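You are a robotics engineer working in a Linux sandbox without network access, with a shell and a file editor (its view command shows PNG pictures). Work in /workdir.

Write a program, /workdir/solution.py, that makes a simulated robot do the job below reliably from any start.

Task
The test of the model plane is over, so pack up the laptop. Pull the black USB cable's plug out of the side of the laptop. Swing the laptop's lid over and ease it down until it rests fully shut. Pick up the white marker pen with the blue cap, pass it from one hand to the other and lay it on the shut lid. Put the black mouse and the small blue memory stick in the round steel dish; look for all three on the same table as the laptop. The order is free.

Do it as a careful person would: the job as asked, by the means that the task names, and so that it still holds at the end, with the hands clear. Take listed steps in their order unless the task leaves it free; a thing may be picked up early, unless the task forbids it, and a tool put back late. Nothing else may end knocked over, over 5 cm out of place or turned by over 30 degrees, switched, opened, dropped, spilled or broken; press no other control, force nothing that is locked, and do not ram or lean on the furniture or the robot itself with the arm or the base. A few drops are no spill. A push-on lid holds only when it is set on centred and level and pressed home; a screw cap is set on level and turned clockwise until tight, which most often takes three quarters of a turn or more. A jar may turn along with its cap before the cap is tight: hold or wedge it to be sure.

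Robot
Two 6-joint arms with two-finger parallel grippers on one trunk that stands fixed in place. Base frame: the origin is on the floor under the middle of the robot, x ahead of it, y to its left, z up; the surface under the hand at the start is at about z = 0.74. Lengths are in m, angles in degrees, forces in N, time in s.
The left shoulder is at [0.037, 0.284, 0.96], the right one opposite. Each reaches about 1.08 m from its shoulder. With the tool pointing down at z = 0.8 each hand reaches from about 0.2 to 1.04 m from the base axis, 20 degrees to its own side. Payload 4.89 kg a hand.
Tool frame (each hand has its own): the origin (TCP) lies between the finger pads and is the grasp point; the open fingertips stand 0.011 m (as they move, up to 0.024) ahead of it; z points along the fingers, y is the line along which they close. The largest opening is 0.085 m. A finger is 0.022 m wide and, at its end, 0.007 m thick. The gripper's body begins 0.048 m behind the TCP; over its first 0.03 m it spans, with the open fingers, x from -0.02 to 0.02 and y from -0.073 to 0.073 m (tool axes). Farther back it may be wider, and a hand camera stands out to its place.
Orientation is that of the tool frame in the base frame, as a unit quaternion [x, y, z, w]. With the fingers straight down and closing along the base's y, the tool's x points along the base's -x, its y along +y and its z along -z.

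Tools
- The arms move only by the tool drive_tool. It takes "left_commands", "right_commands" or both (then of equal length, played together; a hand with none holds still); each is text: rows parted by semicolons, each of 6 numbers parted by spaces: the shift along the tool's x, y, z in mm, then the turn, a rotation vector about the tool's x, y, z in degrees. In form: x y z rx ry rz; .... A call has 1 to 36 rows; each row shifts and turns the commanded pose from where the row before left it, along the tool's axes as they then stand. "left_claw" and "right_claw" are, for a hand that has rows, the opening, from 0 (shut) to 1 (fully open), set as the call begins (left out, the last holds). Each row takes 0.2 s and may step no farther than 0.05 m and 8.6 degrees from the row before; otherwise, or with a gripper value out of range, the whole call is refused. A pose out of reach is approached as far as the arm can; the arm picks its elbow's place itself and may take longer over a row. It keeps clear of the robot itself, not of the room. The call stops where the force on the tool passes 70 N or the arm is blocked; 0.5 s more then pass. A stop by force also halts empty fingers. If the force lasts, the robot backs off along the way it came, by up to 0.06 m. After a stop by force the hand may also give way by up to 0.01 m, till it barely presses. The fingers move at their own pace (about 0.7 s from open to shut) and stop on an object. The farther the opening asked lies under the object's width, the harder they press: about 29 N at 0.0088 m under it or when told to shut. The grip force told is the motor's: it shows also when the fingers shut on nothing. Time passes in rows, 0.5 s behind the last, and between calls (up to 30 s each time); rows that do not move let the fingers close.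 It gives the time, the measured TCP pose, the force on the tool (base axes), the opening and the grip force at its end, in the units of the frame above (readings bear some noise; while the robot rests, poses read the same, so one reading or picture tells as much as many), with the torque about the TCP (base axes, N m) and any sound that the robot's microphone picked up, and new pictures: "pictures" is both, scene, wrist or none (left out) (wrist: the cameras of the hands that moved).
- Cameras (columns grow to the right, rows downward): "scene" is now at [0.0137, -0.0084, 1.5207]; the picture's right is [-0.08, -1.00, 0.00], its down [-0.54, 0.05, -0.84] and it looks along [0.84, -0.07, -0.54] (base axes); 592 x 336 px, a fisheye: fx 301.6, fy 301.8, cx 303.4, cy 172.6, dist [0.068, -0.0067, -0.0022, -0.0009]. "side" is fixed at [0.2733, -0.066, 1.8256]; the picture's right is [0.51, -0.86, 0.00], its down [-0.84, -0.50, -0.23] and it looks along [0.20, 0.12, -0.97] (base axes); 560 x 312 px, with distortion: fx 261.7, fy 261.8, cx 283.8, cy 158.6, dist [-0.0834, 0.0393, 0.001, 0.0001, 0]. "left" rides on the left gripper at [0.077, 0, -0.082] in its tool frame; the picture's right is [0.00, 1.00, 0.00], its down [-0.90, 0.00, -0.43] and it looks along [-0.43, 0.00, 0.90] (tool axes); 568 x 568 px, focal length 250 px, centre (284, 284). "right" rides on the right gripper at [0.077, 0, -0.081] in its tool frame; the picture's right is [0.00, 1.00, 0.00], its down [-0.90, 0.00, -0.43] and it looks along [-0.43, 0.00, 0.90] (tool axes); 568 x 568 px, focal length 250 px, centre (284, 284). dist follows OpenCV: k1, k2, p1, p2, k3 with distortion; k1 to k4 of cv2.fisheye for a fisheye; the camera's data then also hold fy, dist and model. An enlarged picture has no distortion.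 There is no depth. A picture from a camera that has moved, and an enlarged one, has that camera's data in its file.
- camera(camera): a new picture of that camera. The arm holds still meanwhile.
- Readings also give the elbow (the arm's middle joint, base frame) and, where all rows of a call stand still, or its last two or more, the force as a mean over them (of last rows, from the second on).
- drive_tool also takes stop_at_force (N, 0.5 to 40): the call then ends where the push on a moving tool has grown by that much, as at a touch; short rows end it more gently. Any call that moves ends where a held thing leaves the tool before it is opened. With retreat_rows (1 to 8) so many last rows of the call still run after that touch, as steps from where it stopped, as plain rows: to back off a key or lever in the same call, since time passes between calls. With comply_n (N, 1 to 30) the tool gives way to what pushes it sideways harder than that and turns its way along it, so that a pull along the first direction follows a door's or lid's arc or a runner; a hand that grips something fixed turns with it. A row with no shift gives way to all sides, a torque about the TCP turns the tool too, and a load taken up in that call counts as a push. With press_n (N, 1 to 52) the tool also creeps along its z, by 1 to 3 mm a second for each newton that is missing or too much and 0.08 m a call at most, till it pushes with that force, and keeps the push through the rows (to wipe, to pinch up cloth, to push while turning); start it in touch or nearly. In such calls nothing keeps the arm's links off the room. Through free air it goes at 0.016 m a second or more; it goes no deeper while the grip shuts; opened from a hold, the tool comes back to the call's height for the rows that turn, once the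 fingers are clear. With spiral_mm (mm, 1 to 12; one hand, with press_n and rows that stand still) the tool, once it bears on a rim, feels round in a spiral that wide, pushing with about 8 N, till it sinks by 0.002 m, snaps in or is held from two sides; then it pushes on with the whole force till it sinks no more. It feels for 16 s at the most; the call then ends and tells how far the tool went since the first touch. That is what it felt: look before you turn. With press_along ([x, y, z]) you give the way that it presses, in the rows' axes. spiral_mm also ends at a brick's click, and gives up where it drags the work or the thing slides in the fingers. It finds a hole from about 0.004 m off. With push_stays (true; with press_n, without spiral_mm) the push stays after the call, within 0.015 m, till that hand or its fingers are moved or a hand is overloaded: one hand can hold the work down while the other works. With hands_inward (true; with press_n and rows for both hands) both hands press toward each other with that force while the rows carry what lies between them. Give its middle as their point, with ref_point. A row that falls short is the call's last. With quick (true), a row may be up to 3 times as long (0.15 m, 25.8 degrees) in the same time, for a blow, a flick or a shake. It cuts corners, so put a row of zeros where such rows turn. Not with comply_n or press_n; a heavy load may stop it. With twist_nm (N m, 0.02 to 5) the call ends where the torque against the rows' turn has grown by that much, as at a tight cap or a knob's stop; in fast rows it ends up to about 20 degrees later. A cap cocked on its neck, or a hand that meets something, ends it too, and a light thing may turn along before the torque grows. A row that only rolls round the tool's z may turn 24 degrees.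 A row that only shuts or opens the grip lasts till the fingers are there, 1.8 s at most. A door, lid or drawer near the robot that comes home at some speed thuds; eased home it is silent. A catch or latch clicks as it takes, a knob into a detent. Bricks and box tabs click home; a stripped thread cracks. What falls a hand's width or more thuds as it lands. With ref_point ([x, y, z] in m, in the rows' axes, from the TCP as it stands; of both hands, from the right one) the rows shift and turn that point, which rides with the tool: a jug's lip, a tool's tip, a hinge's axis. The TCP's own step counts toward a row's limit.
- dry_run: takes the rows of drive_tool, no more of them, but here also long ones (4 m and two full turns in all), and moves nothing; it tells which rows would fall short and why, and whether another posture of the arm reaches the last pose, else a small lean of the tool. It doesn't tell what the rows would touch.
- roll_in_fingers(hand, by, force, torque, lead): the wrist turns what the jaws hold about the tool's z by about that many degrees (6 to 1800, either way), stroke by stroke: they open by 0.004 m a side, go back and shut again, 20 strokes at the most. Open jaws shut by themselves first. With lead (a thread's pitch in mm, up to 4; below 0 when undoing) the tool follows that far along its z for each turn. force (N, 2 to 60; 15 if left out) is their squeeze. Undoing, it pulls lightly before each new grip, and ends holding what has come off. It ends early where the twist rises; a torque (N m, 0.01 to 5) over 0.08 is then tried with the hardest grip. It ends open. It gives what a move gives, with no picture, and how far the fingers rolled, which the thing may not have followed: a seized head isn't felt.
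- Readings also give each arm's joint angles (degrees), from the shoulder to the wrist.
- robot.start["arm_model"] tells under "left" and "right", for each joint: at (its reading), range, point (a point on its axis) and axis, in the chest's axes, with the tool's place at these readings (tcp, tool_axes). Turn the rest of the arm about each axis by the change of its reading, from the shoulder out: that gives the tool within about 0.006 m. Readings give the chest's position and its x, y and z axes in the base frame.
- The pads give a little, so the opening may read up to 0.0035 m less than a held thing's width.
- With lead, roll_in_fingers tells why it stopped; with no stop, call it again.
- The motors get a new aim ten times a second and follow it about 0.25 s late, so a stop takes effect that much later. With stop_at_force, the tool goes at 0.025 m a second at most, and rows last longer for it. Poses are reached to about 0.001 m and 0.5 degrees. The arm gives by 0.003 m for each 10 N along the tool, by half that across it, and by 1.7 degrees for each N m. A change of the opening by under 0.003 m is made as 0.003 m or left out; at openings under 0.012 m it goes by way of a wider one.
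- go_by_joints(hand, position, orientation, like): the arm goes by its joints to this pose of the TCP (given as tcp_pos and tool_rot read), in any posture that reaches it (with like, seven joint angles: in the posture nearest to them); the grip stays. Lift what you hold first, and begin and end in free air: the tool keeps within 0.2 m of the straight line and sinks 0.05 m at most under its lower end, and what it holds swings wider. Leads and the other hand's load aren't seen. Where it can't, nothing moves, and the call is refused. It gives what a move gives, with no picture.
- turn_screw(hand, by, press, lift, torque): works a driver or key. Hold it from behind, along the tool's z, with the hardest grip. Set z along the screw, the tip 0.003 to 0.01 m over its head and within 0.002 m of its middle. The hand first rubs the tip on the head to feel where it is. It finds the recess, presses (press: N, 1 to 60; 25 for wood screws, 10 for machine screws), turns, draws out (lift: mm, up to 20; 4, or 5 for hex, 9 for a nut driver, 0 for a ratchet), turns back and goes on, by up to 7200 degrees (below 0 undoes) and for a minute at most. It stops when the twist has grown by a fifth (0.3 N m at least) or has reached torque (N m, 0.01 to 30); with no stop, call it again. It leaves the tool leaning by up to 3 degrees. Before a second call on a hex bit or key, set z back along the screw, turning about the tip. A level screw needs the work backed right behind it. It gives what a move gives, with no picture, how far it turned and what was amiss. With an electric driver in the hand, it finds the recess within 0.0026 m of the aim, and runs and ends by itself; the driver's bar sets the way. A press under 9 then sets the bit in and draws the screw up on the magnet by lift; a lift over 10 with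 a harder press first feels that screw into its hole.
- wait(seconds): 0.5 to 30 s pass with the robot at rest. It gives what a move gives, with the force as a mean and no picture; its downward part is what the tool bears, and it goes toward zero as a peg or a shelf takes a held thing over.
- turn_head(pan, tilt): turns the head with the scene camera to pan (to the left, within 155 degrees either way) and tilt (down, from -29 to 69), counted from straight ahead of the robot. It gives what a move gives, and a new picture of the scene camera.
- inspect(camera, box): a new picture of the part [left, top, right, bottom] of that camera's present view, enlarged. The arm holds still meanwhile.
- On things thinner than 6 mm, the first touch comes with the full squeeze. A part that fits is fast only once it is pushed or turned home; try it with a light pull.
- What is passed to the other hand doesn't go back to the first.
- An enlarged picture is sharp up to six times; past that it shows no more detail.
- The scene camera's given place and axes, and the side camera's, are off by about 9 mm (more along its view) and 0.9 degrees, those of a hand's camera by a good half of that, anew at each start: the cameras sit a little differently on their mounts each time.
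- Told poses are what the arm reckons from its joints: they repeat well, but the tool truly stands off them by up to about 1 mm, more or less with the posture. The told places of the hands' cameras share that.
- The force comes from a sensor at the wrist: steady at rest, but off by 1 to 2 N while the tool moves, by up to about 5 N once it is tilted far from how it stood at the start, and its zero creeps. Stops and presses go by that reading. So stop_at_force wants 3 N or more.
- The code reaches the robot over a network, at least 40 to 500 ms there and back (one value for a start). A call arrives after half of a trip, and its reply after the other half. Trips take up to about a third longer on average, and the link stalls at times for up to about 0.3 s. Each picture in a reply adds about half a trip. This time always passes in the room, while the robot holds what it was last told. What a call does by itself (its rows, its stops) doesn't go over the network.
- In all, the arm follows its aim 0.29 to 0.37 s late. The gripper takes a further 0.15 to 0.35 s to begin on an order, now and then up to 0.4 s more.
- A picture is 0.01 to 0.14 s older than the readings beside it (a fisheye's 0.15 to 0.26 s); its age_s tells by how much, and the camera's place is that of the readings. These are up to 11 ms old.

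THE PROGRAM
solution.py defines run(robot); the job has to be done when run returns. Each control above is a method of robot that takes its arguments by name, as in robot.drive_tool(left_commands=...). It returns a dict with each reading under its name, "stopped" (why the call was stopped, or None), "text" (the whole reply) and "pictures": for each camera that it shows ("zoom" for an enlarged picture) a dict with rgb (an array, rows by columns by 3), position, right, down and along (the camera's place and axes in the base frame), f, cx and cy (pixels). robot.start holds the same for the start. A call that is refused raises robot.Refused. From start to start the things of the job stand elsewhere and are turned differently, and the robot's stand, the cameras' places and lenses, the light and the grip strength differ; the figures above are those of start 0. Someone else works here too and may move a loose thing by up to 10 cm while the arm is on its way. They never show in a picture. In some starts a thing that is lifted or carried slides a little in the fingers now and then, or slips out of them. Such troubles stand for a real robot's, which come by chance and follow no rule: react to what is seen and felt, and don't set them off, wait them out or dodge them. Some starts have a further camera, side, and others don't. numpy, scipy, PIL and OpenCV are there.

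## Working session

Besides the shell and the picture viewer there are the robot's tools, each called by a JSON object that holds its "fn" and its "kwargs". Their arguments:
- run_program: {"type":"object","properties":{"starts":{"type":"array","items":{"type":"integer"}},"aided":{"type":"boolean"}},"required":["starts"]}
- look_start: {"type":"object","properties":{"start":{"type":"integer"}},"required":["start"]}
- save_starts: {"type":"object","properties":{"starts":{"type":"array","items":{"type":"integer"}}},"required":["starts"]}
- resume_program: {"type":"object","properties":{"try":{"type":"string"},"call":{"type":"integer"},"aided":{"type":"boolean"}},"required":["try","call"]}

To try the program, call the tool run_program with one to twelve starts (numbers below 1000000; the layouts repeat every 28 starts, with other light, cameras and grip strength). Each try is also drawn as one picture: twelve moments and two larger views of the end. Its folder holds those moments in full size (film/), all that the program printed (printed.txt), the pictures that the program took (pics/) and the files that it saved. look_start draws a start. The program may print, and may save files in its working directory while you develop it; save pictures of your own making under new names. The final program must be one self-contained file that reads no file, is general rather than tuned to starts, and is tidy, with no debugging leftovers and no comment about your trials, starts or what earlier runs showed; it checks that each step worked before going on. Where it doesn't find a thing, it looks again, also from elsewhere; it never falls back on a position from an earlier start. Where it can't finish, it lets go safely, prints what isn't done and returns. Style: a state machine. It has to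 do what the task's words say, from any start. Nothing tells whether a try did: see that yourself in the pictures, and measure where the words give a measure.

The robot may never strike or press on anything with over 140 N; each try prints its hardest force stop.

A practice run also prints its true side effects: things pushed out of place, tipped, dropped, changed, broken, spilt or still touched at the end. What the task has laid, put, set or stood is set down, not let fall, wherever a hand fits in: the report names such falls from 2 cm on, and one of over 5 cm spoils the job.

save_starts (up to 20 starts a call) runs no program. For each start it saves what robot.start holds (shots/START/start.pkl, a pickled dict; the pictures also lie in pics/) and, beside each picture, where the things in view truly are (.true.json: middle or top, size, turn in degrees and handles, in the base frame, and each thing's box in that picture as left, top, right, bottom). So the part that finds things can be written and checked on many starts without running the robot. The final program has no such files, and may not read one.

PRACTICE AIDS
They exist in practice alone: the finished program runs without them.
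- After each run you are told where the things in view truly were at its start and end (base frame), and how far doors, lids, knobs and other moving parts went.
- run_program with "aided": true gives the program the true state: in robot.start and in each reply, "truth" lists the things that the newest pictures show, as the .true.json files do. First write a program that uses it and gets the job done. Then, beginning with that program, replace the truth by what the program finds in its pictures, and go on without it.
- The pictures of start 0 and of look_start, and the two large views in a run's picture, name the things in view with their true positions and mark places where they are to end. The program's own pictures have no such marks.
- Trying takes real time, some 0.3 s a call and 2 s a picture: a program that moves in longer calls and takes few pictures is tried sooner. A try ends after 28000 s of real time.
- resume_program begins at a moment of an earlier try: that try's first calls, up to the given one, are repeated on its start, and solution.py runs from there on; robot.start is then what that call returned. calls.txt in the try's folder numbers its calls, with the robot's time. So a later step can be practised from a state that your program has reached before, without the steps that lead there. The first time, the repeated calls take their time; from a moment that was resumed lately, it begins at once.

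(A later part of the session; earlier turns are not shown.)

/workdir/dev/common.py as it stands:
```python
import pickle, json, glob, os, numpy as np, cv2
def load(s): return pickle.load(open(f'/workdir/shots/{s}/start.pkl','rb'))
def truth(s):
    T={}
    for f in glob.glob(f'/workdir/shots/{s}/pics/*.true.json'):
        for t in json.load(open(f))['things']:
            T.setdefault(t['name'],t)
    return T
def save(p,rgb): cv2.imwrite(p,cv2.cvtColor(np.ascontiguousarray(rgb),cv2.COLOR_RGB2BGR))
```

```bash
cd /workdir/dev; mkdir -p v; python3 -c "
from common import *
for name,ss in [('a',[0,1,3,8,10,12]),('b',[11,19,21,23,25,26])]:
    rows=[]
    for s in ss:
        d=load(s); p=d['pictures']
        rows.append(np.hstack([p['right']['rgb'][30:450],p['left']['rgb'][30:450]]))
    im=np.vstack([np.hstack(rows[i:i+2]) for i in range(0,6,2)])
    save(f'v/m{name}.png',im)
d=load(0)
save('v/r0.png',cv2.resize(d['pictures']['right']['rgb'][80:440,60:480],None,fx=3,fy=3,interpolation=cv2.INTER_CUBIC))
"
```

```text
(no output)
```

View /workdir/dev/v/ma.png

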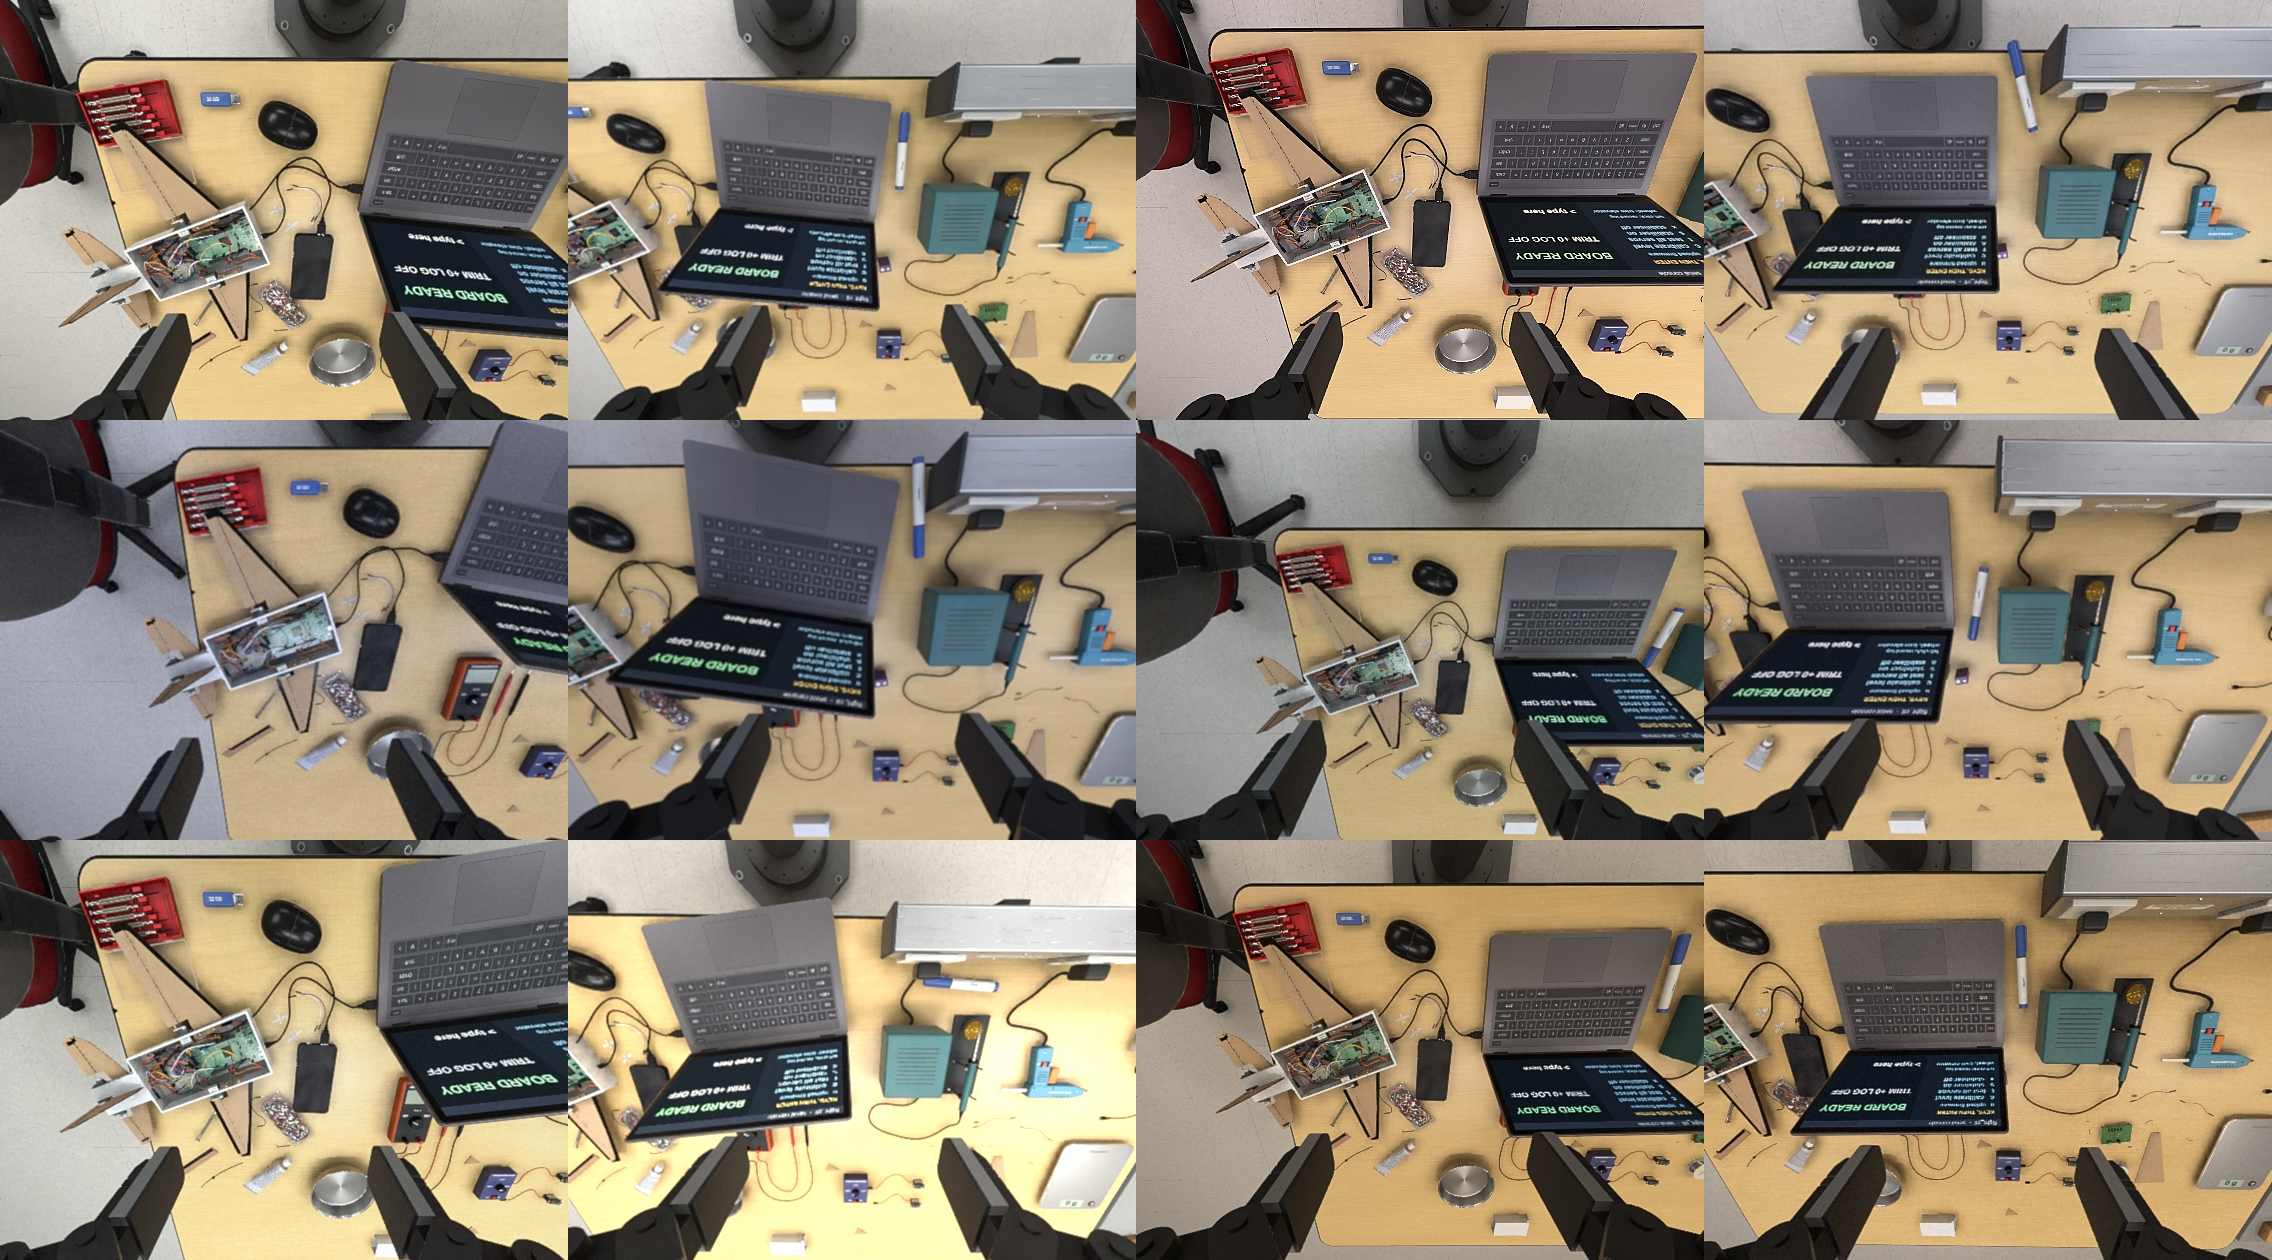

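View /workdir/dev/v/r0.png

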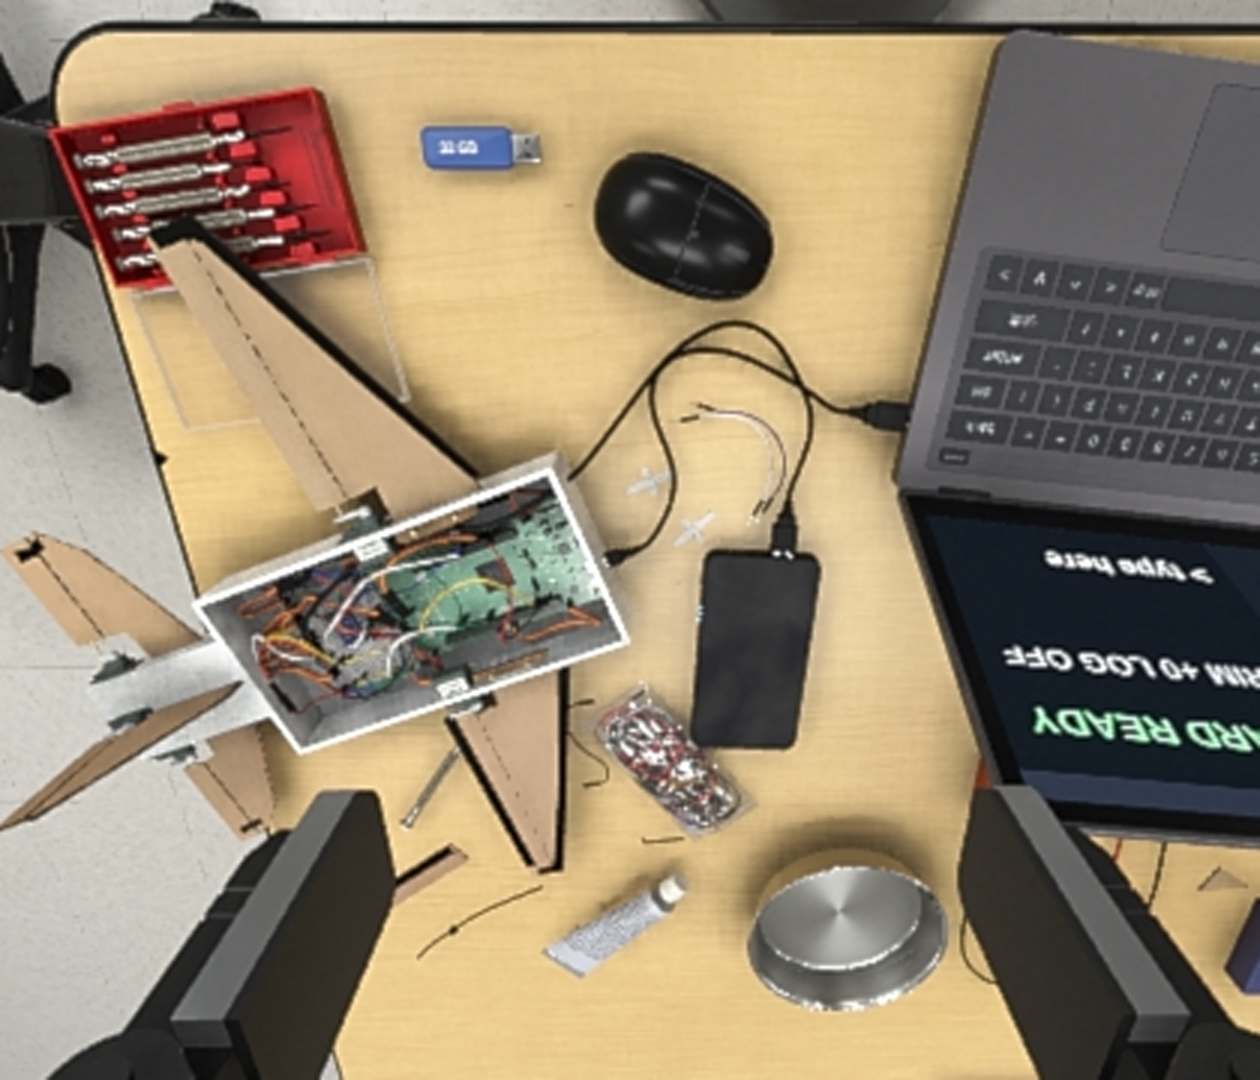

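```bash
cd /workdir/dev; python3 -c "
from common import *
rows=[]
for s in [6,16,21,25,26,10]:
    d=load(s); rows.append(cv2.resize(d['pictures']['scene']['rgb'],None,fx=1.6,fy=1.6,interpolation=cv2.INTER_CUBIC))
save('v/sc.png',np.vstack([np.hstack(rows[i:i+2]) for i in range(0,6,2)]))
ims=[]
for s in [10,25,26,11,24,18]:
    d=load(s); ims.append(cv2.resize(d['pictures']['left']['rgb'][40:330,200:520],None,fx=2,fy=2,interpolation=cv2.INTER_CUBIC))
save('v/mk.png',np.vstack([np.hstack(ims[i:i+3]) for i in range(0,6,3)]))
for s in [10,25,26]:
    T=truth(s)
    for n in ['soldering station plug','soldering station','soldering heat dial','model plane','power bank','green nine volt battery','purple nine volt battery','rudder','marker pen']:
        if n in T and s==26: print({k:v for k,v in T[n].items() if k!='box'})
"
```

```text
{'name': 'soldering station plug', 'centre': [0.472, 0.4, 0.818], 'size': [0.036, 0.04, 0.043], 'yaw': 90.0, 'tilt': 90, 'foot_top_z': [0.798, 0.838]}
{'name': 'soldering station', 'centre': [0.635, 0.4, 0.786], 'size': [0.11, 0.12, 0.092], 'yaw': 90.0, 'tilt': 0, 'foot_top_z': [0.74, 0.832]}
{'name': 'marker pen', 'centre': [0.502, 0.483, 0.749], 'size': [0.135, 0.02, 0.018], 'yaw': -74.0, 'tilt': 0, 'foot_top_z': [0.74, 0.758]}
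```

View /workdir/dev/v/sc.png

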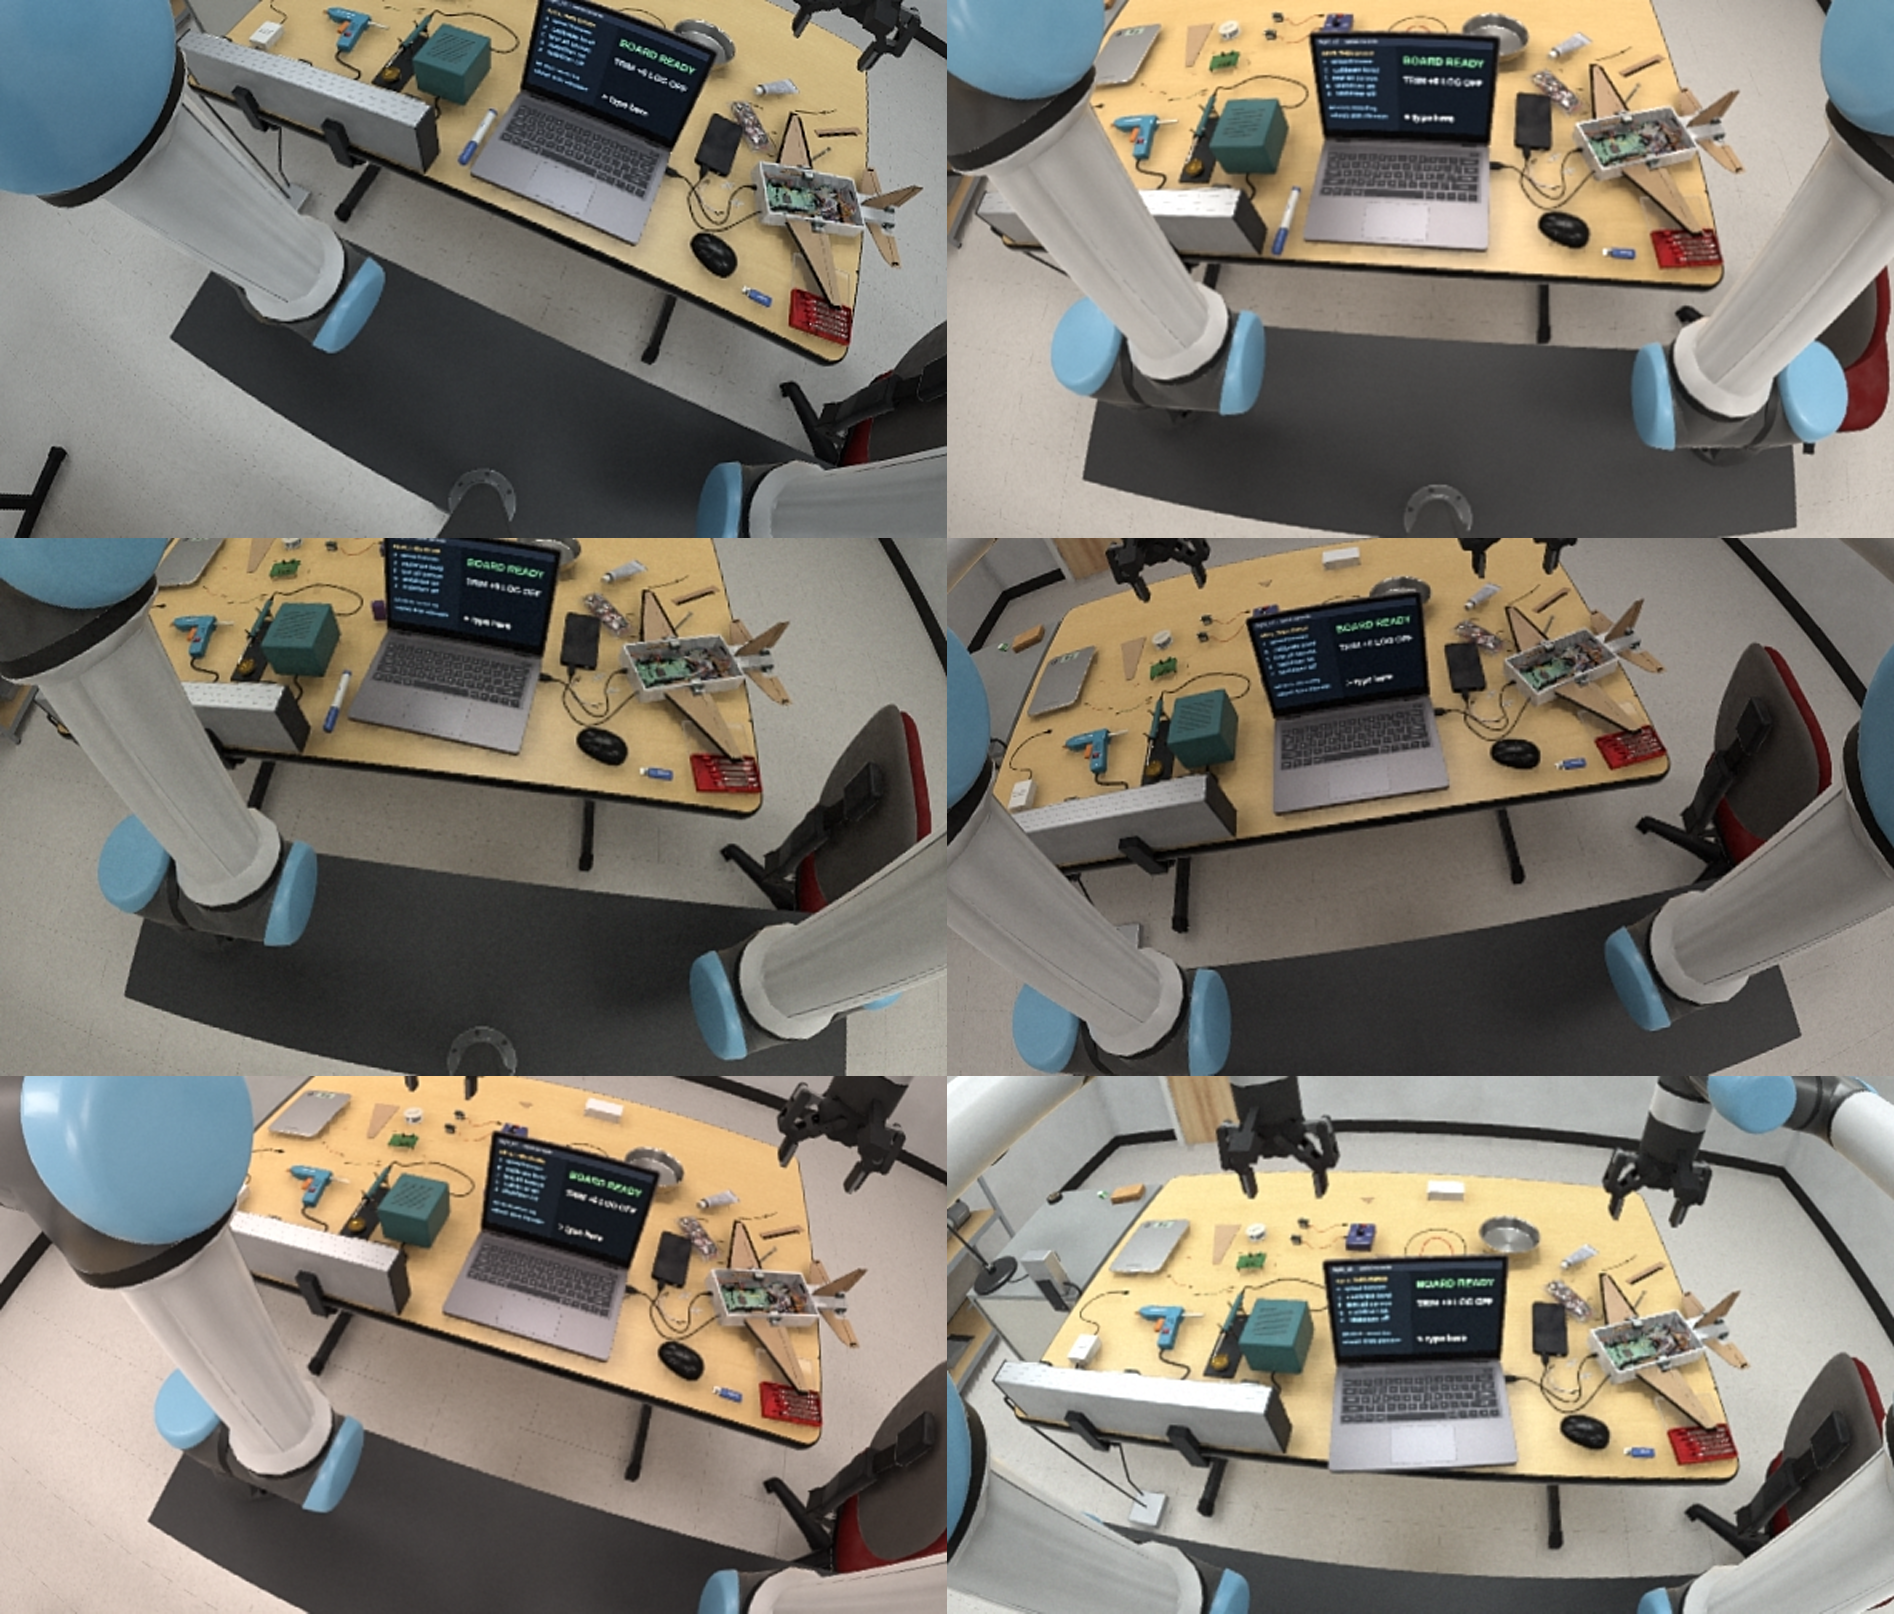

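View /workdir/dev/v/mk.png

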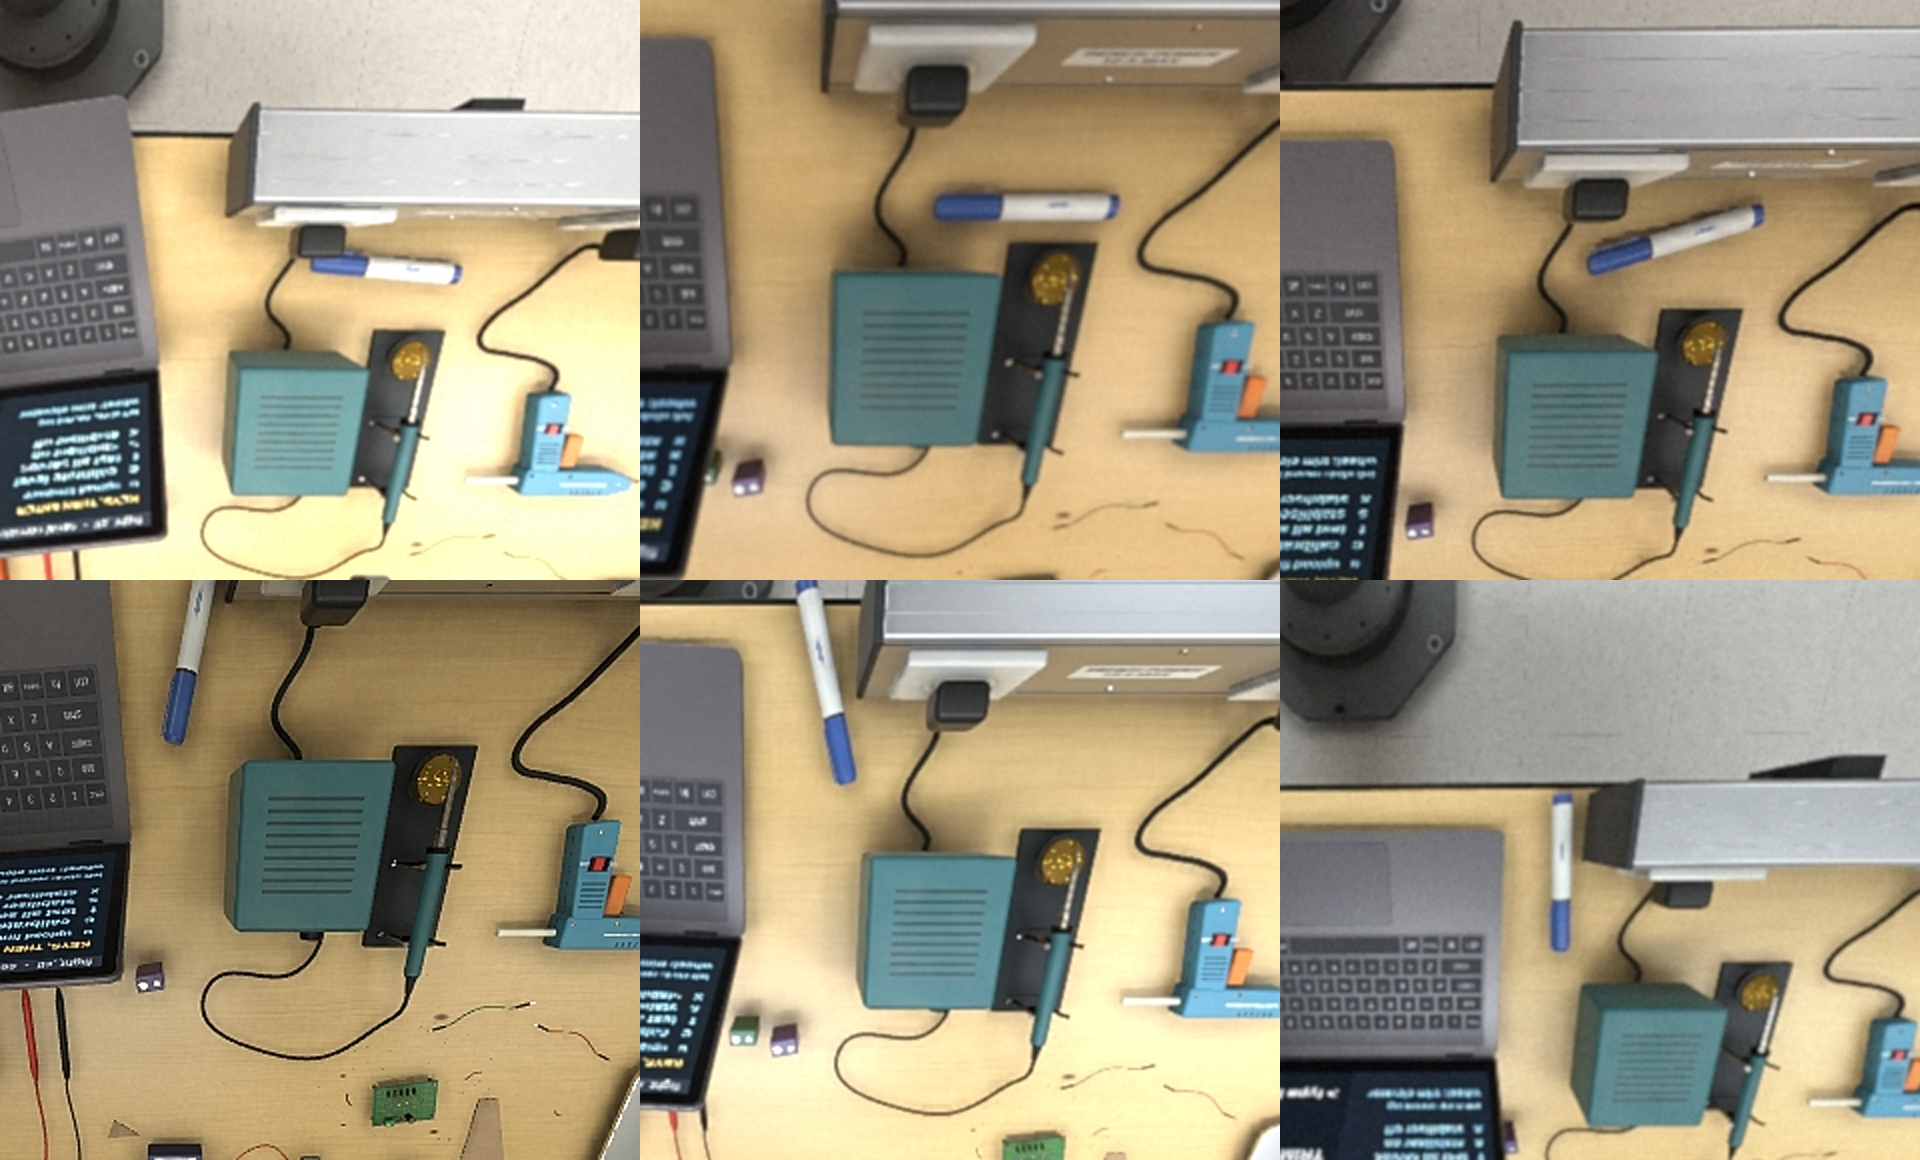

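```bash
cd /workdir; cat > dev/lib0.py <<'E'
import numpy as np, cv2, pickle, time
from scipy.spatial.transform import Rotation as Rot
def unit(v): v=np.asarray(v,float); return v/np.linalg.norm(v)
def rot(axis,deg): return Rot.from_rotvec(unit(axis)*np.radians(deg)).as_matrix()
DOWN=np.diag([-1.,1,-1])
def down(yaw=0,pitch=0,roll=0):
    return rot([0,0,1],yaw)@rot([0,1,0],-pitch)@rot([1,0,0],roll)@DOWN
class Rig:
    def __init__(s,robot):
        s.r=robot; s.last=robot.start; s.shots=[]; s.truth={}; s.note(robot.start)
    def note(s,rep):
        s.last=rep
        for t in (rep.get('truth') or []):
            s.truth[t['name']]=t
        return rep
    def pose(s,h): return np.array(s.last[h+'_tcp_pos']),Rot.from_quat(s.last[h+'_tool_rot']).as_matrix()
    def rows(s,h,ways,step=0.04,turn=7):
        p,R=s.pose(h); out=[]
        for q,Q in ways:
            q=np.asarray(q,float); rv=Rot.from_matrix(R.T@Q).as_rotvec()
            n=int(max(1,np.ceil(np.linalg.norm(q-p)/step),np.ceil(np.degrees(np.linalg.norm(rv))/turn)))
            d=(q-p)/n; dR=Rot.from_rotvec(rv/n).as_matrix()
            for i in range(n):
                out.append(np.r_[R.T@d*1000,np.degrees(rv/n)]); R=R@dR
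            p=q
        return out
    def go(s,h,ways,step=0.04,turn=7,claw=None,**kw):
        rows=s.rows(h,ways,step,turn)
        for i in range(0,len(rows),36):
            a={h+'_commands':';'.join(' '.join('%.3f'%v for v in r) for r in rows[i:i+36])}
            if claw is not None: a[h+'_claw']=claw
            rep=s.note(s.r.drive_tool(**a,**kw))
            if rep['stopped']: print('STOP',rep['stopped']); break
        p,R=s.pose(h); q,Q=ways[-1]
        print(h,'t %.1f'%rep['t'],'at',p,'err',np.round((p-q)*1000,1),'%.2f'%np.degrees(Rot.from_matrix(R.T@Q).magnitude()),'F',rep[h+'_ft_force'],'w',rep[h+'_gripper_width'],rep[h+'_grip_force'],[ (k,rep[k]) for k in rep if 'sound' in k or 'hear' in k])
        return rep
    def claw(s,h,c,n=5):
        rep=s.note(s.r.drive_tool(**{h+'_commands':';'.join(['0 0 0 0 0 0']*n),h+'_claw':c}))
        print(h,'claw',c,'w',rep[h+'_gripper_width'],rep[h+'_grip_force'],'F',rep[h+'_ft_force'],'T',rep[h+'_ft_torque']); return rep
    def shot(s,c,tag='',box=None):
        rep=s.r.camera(camera=c) if box is None else s.r.inspect(camera=c,box=box)
        s.note(rep); pic=dict(rep['pictures'][c if box is None else 'zoom']); pic['tag']=tag; pic['cam']=c
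        if c in('left','right'): pic['tcp']=s.pose(c); pic['width']=rep[c+'_gripper_width']
        pic['truth']=rep.get('truth')
        s.shots.append(pic); return pic
    def dump(s): pickle.dump(s.shots,open('shots.pkl','wb'))
E
cat dev/lib0.py > solution.py; cat >> solution.py <<'E'
def run(robot):
    import os; print(os.getcwd(), os.path.exists('/workdir/dev/lib0.py'))
    print(type(robot.start['truth']), str(robot.start['truth'])[:200])
    if isinstance(robot.start['truth'],dict): return
    g=Rig(robot); T=g.truth
    L=np.array(T['laptop']['centre']); yaw=T['laptop']['yaw']-90
    piv=np.array(T['laptop lid']['pivot']); ax=rot([0,0,1],yaw)@[1,0,0]
    try:
        g.shot('left','a'); print(g.last.keys()); print(g.last['text'])
        g.shot('right','a')
        g.go('right',[([0.5,-0.35,1.1],down(0))])
        g.go('left',[(piv+ax*0.11+[0,0,0.3],down(yaw))],claw=0); print(g.last['text'])
        g.shot('left','closedfingers')
        def way(th,r=0.195,off=0.02):
            t=np.radians(th); u=-ax*np.cos(t)+np.array([0,0,np.sin(t)]); n=ax*np.sin(t)+np.array([0,0,np.cos(t)])
            tip=piv+u*r+n*0.005+ax*0.011*min(1,th/10)
            return tip+[0,0,0.024],down(yaw)
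        g.go('left',[(way(118)[0]+[0,0,0.06],down(yaw)),way(118)])
        th=118
        for nxt in [100,80,60,45,30,20,14,10,7,4,2]:
            g.go('left',[way(t) for t in np.linspace(th,nxt,int(np.ceil((th-nxt)/3))+1)[1:]]); th=nxt
            g.shot('scene'); print('   lid',th,g.truth['laptop lid']['now'],g.truth['laptop']['centre'])
        p,R=g.pose('left')
        g.go('left',[(p-[0,0,0.02],R)],step=0.002,stop_at_force=6); print(g.last['text'])
        g.shot('scene'); print('   lid',g.truth['laptop lid'],g.truth['laptop']['centre'])
        g.go('left',[(p+[0,0,0.2],R)],claw=1)
        g.shot('left','closed'); print('   lid',g.truth['laptop lid'],g.truth['laptop']['centre'])
        for p,R in [([0.5,0.33,1.0],down(0)),([0.5,0.33,1.0],down(90)),([0.5,0.4,1.0],down(170)),([0.6,0.45,0.98],down(170,20)),([0.5,0.3,1.0],down(90,15))]:
            g.go('left',[(p,R)]); g.shot('left','rail'); print(g.last['left_joint angles'])
        g.go('left',[([0.5,0.45,1.1],down(0))])
        P=np.array(T['large data plug']['centre']); D=np.array(T['steel parts dish']['centre'])
        for p,R in [(P+[0,0,0.2],down(0)),(P+[0,0,0.2],down(90)),(P+[0,0,0.08],down(90)),(P+[0,-0.2,0.25],down(-90)),(D+[-0.05,0,0.2],down(0,10)),(D+[-0.1,0,0.08],down(0,30))]:
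            g.go('right',[(p,R)]); g.shot('right','plug'); print(g.last['right_joint angles'])
        g.shot('right','zoom',[184,184,384,384]); print({k:(v if k!='rgb' else v.shape) for k,v in g.shots[-1].items() if k!='truth'})
        print(robot.dry_run(right_commands='0 0 400 0 0 0; -300 0 0 0 0 0')['text'])
    finally: g.dump()
E
```

```text
(no output)
```

{"fn": "run_program", "kwargs": {"starts": [10], "aided": true}}

```text
start 10: the program crashed; ended at 0 s after 1 calls; force stops 0; side effects: none; picture: runs/003_start10/film.png
truly, at the start (base frame, m): large data plug middle [0.546, -0.104, 0.748], turned 7.0 degrees; laptop lid middle [0.597, 0.075, 0.859], turned to 108.1 degrees (shut 0.0, open 130.0); marker pen middle [0.45, 0.434, 0.749], turned -94.0 degrees; laptop middle [0.456, 0.057, 0.747], turned 97.0 degrees; wireless mouse middle [0.436, -0.241, 0.758], turned 69.0 degrees; dish top [0.959, -0.116, 0.754], turned -97.0 degrees; usb stick middle [0.4, -0.34, 0.744], turned 90.0 degrees; steel parts dish middle [0.959, -0.116, 0.761], turned -97.0 degrees; small data plug middle [0.612, -0.279, 0.754], turned -159.0 degrees; right mouse button middle [0.454, -0.222, 0.764], slid to -0.0 (shut 0.0, open 0.001); usb data cable middle [0.542, -0.21, 0.746]; cross servo horn middle [0.57, -0.258, 0.742], turned 112.0 degrees; servo power cable middle [0.521, -0.222, 0.746]; soldering station plug middle [0.422, 0.35, 0.818], turned 90.0 degrees; cross servo horn middle [0.599, -0.232, 0.742], turned 130.0 degrees; servo power plug middle [0.602, -0.178, 0.748], turned -93.0 degrees
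truly, at the end (base frame, m): large data plug middle [0.546, -0.104, 0.748], turned 7.0 degrees; laptop lid middle [0.597, 0.075, 0.859], turned to 108.1 degrees (shut 0.0, open 130.0); marker pen middle [0.45, 0.434, 0.749], turned -94.0 degrees; laptop middle [0.456, 0.057, 0.747], turned 97.0 degrees; wireless mouse middle [0.436, -0.241, 0.758], turned 69.0 degrees; dish top [0.959, -0.116, 0.754], turned -97.0 degrees; usb stick middle [0.4, -0.34, 0.744], turned 90.0 degrees; steel parts dish middle [0.959, -0.116, 0.761], turned -97.0 degrees; small data plug middle [0.612, -0.279, 0.754], turned -159.0 degrees; right mouse button middle [0.454, -0.222, 0.764], slid to -0.0 (shut 0.0, open 0.001); usb data cable middle [0.542, -0.21, 0.746]; cross servo horn middle [0.57, -0.258, 0.742], turned 112.0 degrees; servo power cable middle [0.521, -0.222, 0.746]; soldering station plug middle [0.422, 0.35, 0.818], turned 90.0 degrees; cross servo horn middle [0.599, -0.232, 0.742], turned 130.0 degrees; servo power plug middle [0.602, -0.178, 0.748], turned -93.0 degrees
truly, parts that move: laptop lid turns from 0 (shut) to 130 (open) degrees: 108.1 at the start, 108.1 to 108.1 on the way, 108.1 at the end; right mouse button slides from 0 (shut) to 1 (open) mm: -0 at the start, -0 to -0 on the way, -0 at the end
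/workdir/runs/003_start10 True
<class 'list'> [{'name': 'large data plug', 'centre': [0.546, -0.104, 0.748], 'size': [0.016, 0.008, 0.043], 'yaw': 7.0, 'tilt': 90, 'foot_top_z': [0.744, 0.752]}, {'name': 'laptop lid', 'centre': [0.597, 0.075, 0.8
Traceback (most recent call last):
  File "solution.py", line 55, in run
    g.shot('left','a'); print(g.last.keys()); print(g.last['text'])
    ~~~~~~^^^^^^^^^^^^
  File "solution.py", line 43, in shot
    if c in('left','right'): pic['tcp']=s.pose(c); pic['width']=rep[c+'_gripper_width']
                                        ~~~~~~^^^
  File "solution.py", line 16, in pose
    def pose(s,h): return np.array(s.last[h+'_tcp_pos']),Rot.from_quat(s.last[h+'_tool_rot']).as_matrix()
                                   ~~~~~~^^^^^^^^^^^^^^
KeyError: 'left_tcp_pos'
```

```bash
cd /workdir; sed -i "s/        s.last=rep$/        s.last={**s.last,**rep}/" dev/lib0.py solution.py; sed -i "s/pic\['width'\]=rep\[/pic['width']=s.last[/" dev/lib0.py solution.py; sed -i "s/print(g.last.keys()); //" solution.py
```

```text
(no output)
```

{"fn": "run_program", "kwargs": {"starts": [10], "aided": true}}

```text
start 10: the program ran to its end; ended at 66 s after 57 calls; force stops 0; side effects: none; picture: runs/004_start10/film.png
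truly, at the start (base frame, m): large data plug middle [0.546, -0.104, 0.748], turned 7.0 degrees; laptop lid middle [0.597, 0.075, 0.859], turned to 108.1 degrees (shut 0.0, open 130.0); marker pen middle [0.45, 0.434, 0.749], turned -94.0 degrees; laptop middle [0.456, 0.057, 0.747], turned 97.0 degrees; wireless mouse middle [0.436, -0.241, 0.758], turned 69.0 degrees; dish top [0.959, -0.116, 0.754], turned -97.0 degrees; usb stick middle [0.4, -0.34, 0.744], turned 90.0 degrees; steel parts dish middle [0.959, -0.116, 0.761], turned -97.0 degrees; small data plug middle [0.612, -0.279, 0.754], turned -159.0 degrees; right mouse button middle [0.454, -0.222, 0.764], slid to -0.0 (shut 0.0, open 0.001); usb data cable middle [0.542, -0.21, 0.746]; cross servo horn middle [0.57, -0.258, 0.742], turned 112.0 degrees; servo power cable middle [0.521, -0.222, 0.746]; soldering station plug middle [0.422, 0.35, 0.818], turned 90.0 degrees; cross servo horn middle [0.599, -0.232, 0.742], turned 130.0 degrees; servo power plug middle [0.602, -0.178, 0.748], turned -93.0 degrees
truly, at the end (base frame, m): laptop lid middle [0.456, 0.057, 0.76], turned to -0.0 degrees (shut 0.0, open 130.0); marker pen middle [0.45, 0.434, 0.749], turned -94.0 degrees; laptop middle [0.456, 0.057, 0.747], turned 97.0 degrees; wireless mouse middle [0.436, -0.241, 0.758], turned 69.0 degrees; dish top [0.959, -0.116, 0.754], turned -97.0 degrees; usb stick middle [0.4, -0.34, 0.744], turned 90.0 degrees; steel parts dish middle [0.959, -0.116, 0.761], turned -97.0 degrees; black meter plug middle [0.805, -0.004, 0.78], turned 90.0 degrees; glue tube cap middle [0.879, -0.244, 0.756], turned -133.0 degrees; small hex key middle [0.847, -0.252, 0.741], turned 90.0 degrees; multimeter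 dial middle [0.764, 0.01, 0.778], turned to -60.0 degrees (shut -60.0, open 60.0); bag of jumper wires middle [0.775, -0.247, 0.749]; multimeter middle [0.75, 0.01, 0.758], turned 90.0 degrees; red test lead middle [0.899, 0.057, 0.748]; glue tube middle [0.931, -0.291, 0.749], turned -133.0 degrees; black test lead middle [0.925, 0.058, 0.747]
truly, parts that move: laptop lid turns from 0 (shut) to 130 (open) degrees: 108.1 at the start, -0 to 108.1 on the way, -0 at the end; right mouse button slides from 0 (shut) to 1 (open) mm: -0 at the start, -0 to -0 on the way, -0 at the end; left aileron turns from 0 (shut) to 30 (open) degrees: -0 at the start, -0 to -0 on the way, -0 at the end; mouse wheel turns from 0 (shut) to 360 (open) degrees: -0 at the start, -0 to -0 on the way, -0 at the end; left mouse button slides from 0 (shut) to 1 (open) mm: -0 at the start, -0 to -0 on the way, -0 at the end; screwdriver case lid turns from 0 (shut) to 180 (open) degrees: 180 at the start, 180 to 180 on the way, 180 at the end; multimeter dial turns from -60 (shut) to 60 (open) degrees: -60 at the start, -60 to -60 on the way, -60 at the end; seven key slides from 0 (shut) to 1 (open) mm: -0 at the start, -0 to -0 on the way, -0 at the end
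, 'axis': [-0.13, 0.99, 0.0], 'pivot': [0.562, 0.071, 0.758], 'now': -0.0, 'shut_open': [0.0, 130.0]} [0.456, 0.057, 0.747]
left t 30.9 at [0.4999 0.331  1.0003] err [-0.1  1.   0.3] 0.62 F [-0.5, 0.3, 0.1] w 0.0853 0.1 []
[-5.9, -4.7, 0.0, 115.7, 110.4, 90.1, -5.5]
left t 34.4 at [0.5002 0.329  1.0002] err [ 0.2 -1.   0.2] 0.41 F [-0.5, 0.5, -0.4] w 0.0853 0.0 []
[-5.6, -5.0, 0.0, 116.1, 111.3, 90.2, 84.2]
left t 37.7 at [0.4998 0.4001 0.9995] err [-0.2  0.1 -0.5] 0.54 F [-0.5, -0.1, 0.1] w 0.0853 0.1 []
[-15.4, -6.5, 0.0, 117.6, 111.3, 89.5, 154.8]
left t 39.3 at [0.599  0.4497 0.9805] err [-1.  -0.3  0.5] 0.45 F [-0.2, 0.1, 0.1] w 0.0853 0.1 []
[-13.8, 19.3, 0.0, 88.8, 89.4, 98.2, 157.8]
left t 42.6 at [0.5    0.3006 0.9997] err [ 0.   0.6 -0.3] 0.38 F [-0.8, 0.5, -0.9] w 0.0853 0.0 []
[6.2, -0.8, 0.0, 113.1, 110.8, 105.0, 96.0]
left t 46.1 at [0.4994 0.4507 1.0999] err [-0.6  0.7 -0.1] 0.49 F [-0.1, 0.5, -0.4] w 0.0853 0.0 []
right t 48.5 at [ 0.5445 -0.104   0.9474] err [-1.5  0.  -0.6] 0.26 F [0.6, -0.6, 0.3] w 0.0853 0.1 []
[19.8, 15.7, 0.0, 101.6, 117.1, 90.2, 19.7]
right t 52.0 at [ 0.547  -0.1042  0.9477] err [ 1.  -0.2 -0.3] 0.23 F [-0.1, -0.4, 0.2] w 0.0853 0.1 []
[19.6, 15.9, 0.0, 101.3, 117.1, 89.9, -70.3]
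right t 53.5 at [ 0.5461 -0.1037  0.8284] err [0.1 0.3 0.4] 0.23 F [-0.3, -0.7, 0.3] w 0.0853 0.0 []
[19.7, 25.5, 0.0, 108.6, 134.0, 89.9, -70.1]
right t 59.7 at [ 0.5461 -0.3043  0.9963] err [ 0.1 -0.3 -1.7] 0.51 F [0.0, 0.3, -0.3] w 0.0853 0.0 []
[-2.3, 2.1, 0.0, 109.9, 112.5, 89.8, 87.7]
right t 63.2 at [ 0.9081 -0.1146  0.96  ] err [-0.9  1.4 -1. ] 0.42 F [-0.2, 0.3, 1.0] w 0.0853 0.2 []
[11.8, 58.3, 0.0, 31.9, 99.8, 92.0, 11.3]
right t 64.9 at [ 0.8591 -0.116   0.8406] err [ 0.1  0.  -0.4] 0.32 F [-0.1, 1.3, 0.2] w 0.0853 0.1 []
[13.7, 50.2, 0.0, 75.8, 155.4, 96.7, 12.2]
{'position': array([ 0.7523, -0.1162,  0.8724]), 'right': array([0.0027, 1.    , 0.0043]), 'down': array([ 0.5675, -0.005 ,  0.8233]), 'along': array([ 8.233e-01,  2.000e-04, -5.675e-01]), 'f': 709.8, 'cx': 284.0, 'cy': 284.0, 'age_s': 0.113, 'rgb': (568, 568, 3), 'tag': 'zoom', 'cam': 'right', 'tcp': (array([ 0.8591, -0.116 ,  0.8406]), array([[-0.86586286,  0.00282731,  0.50027343],
       [ 0.0048988 ,  0.999984  ,  0.00282731],
       [-0.50025744,  0.0048988 , -0.86586286]])), 'width': 0.0853}
right hand would fall short: row 1, 2 (row 1: joint 3 at its end (1 is at the shoulder); short by 0.096 m and 0.0 degrees; no clear posture reaches the last pose from here)
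```

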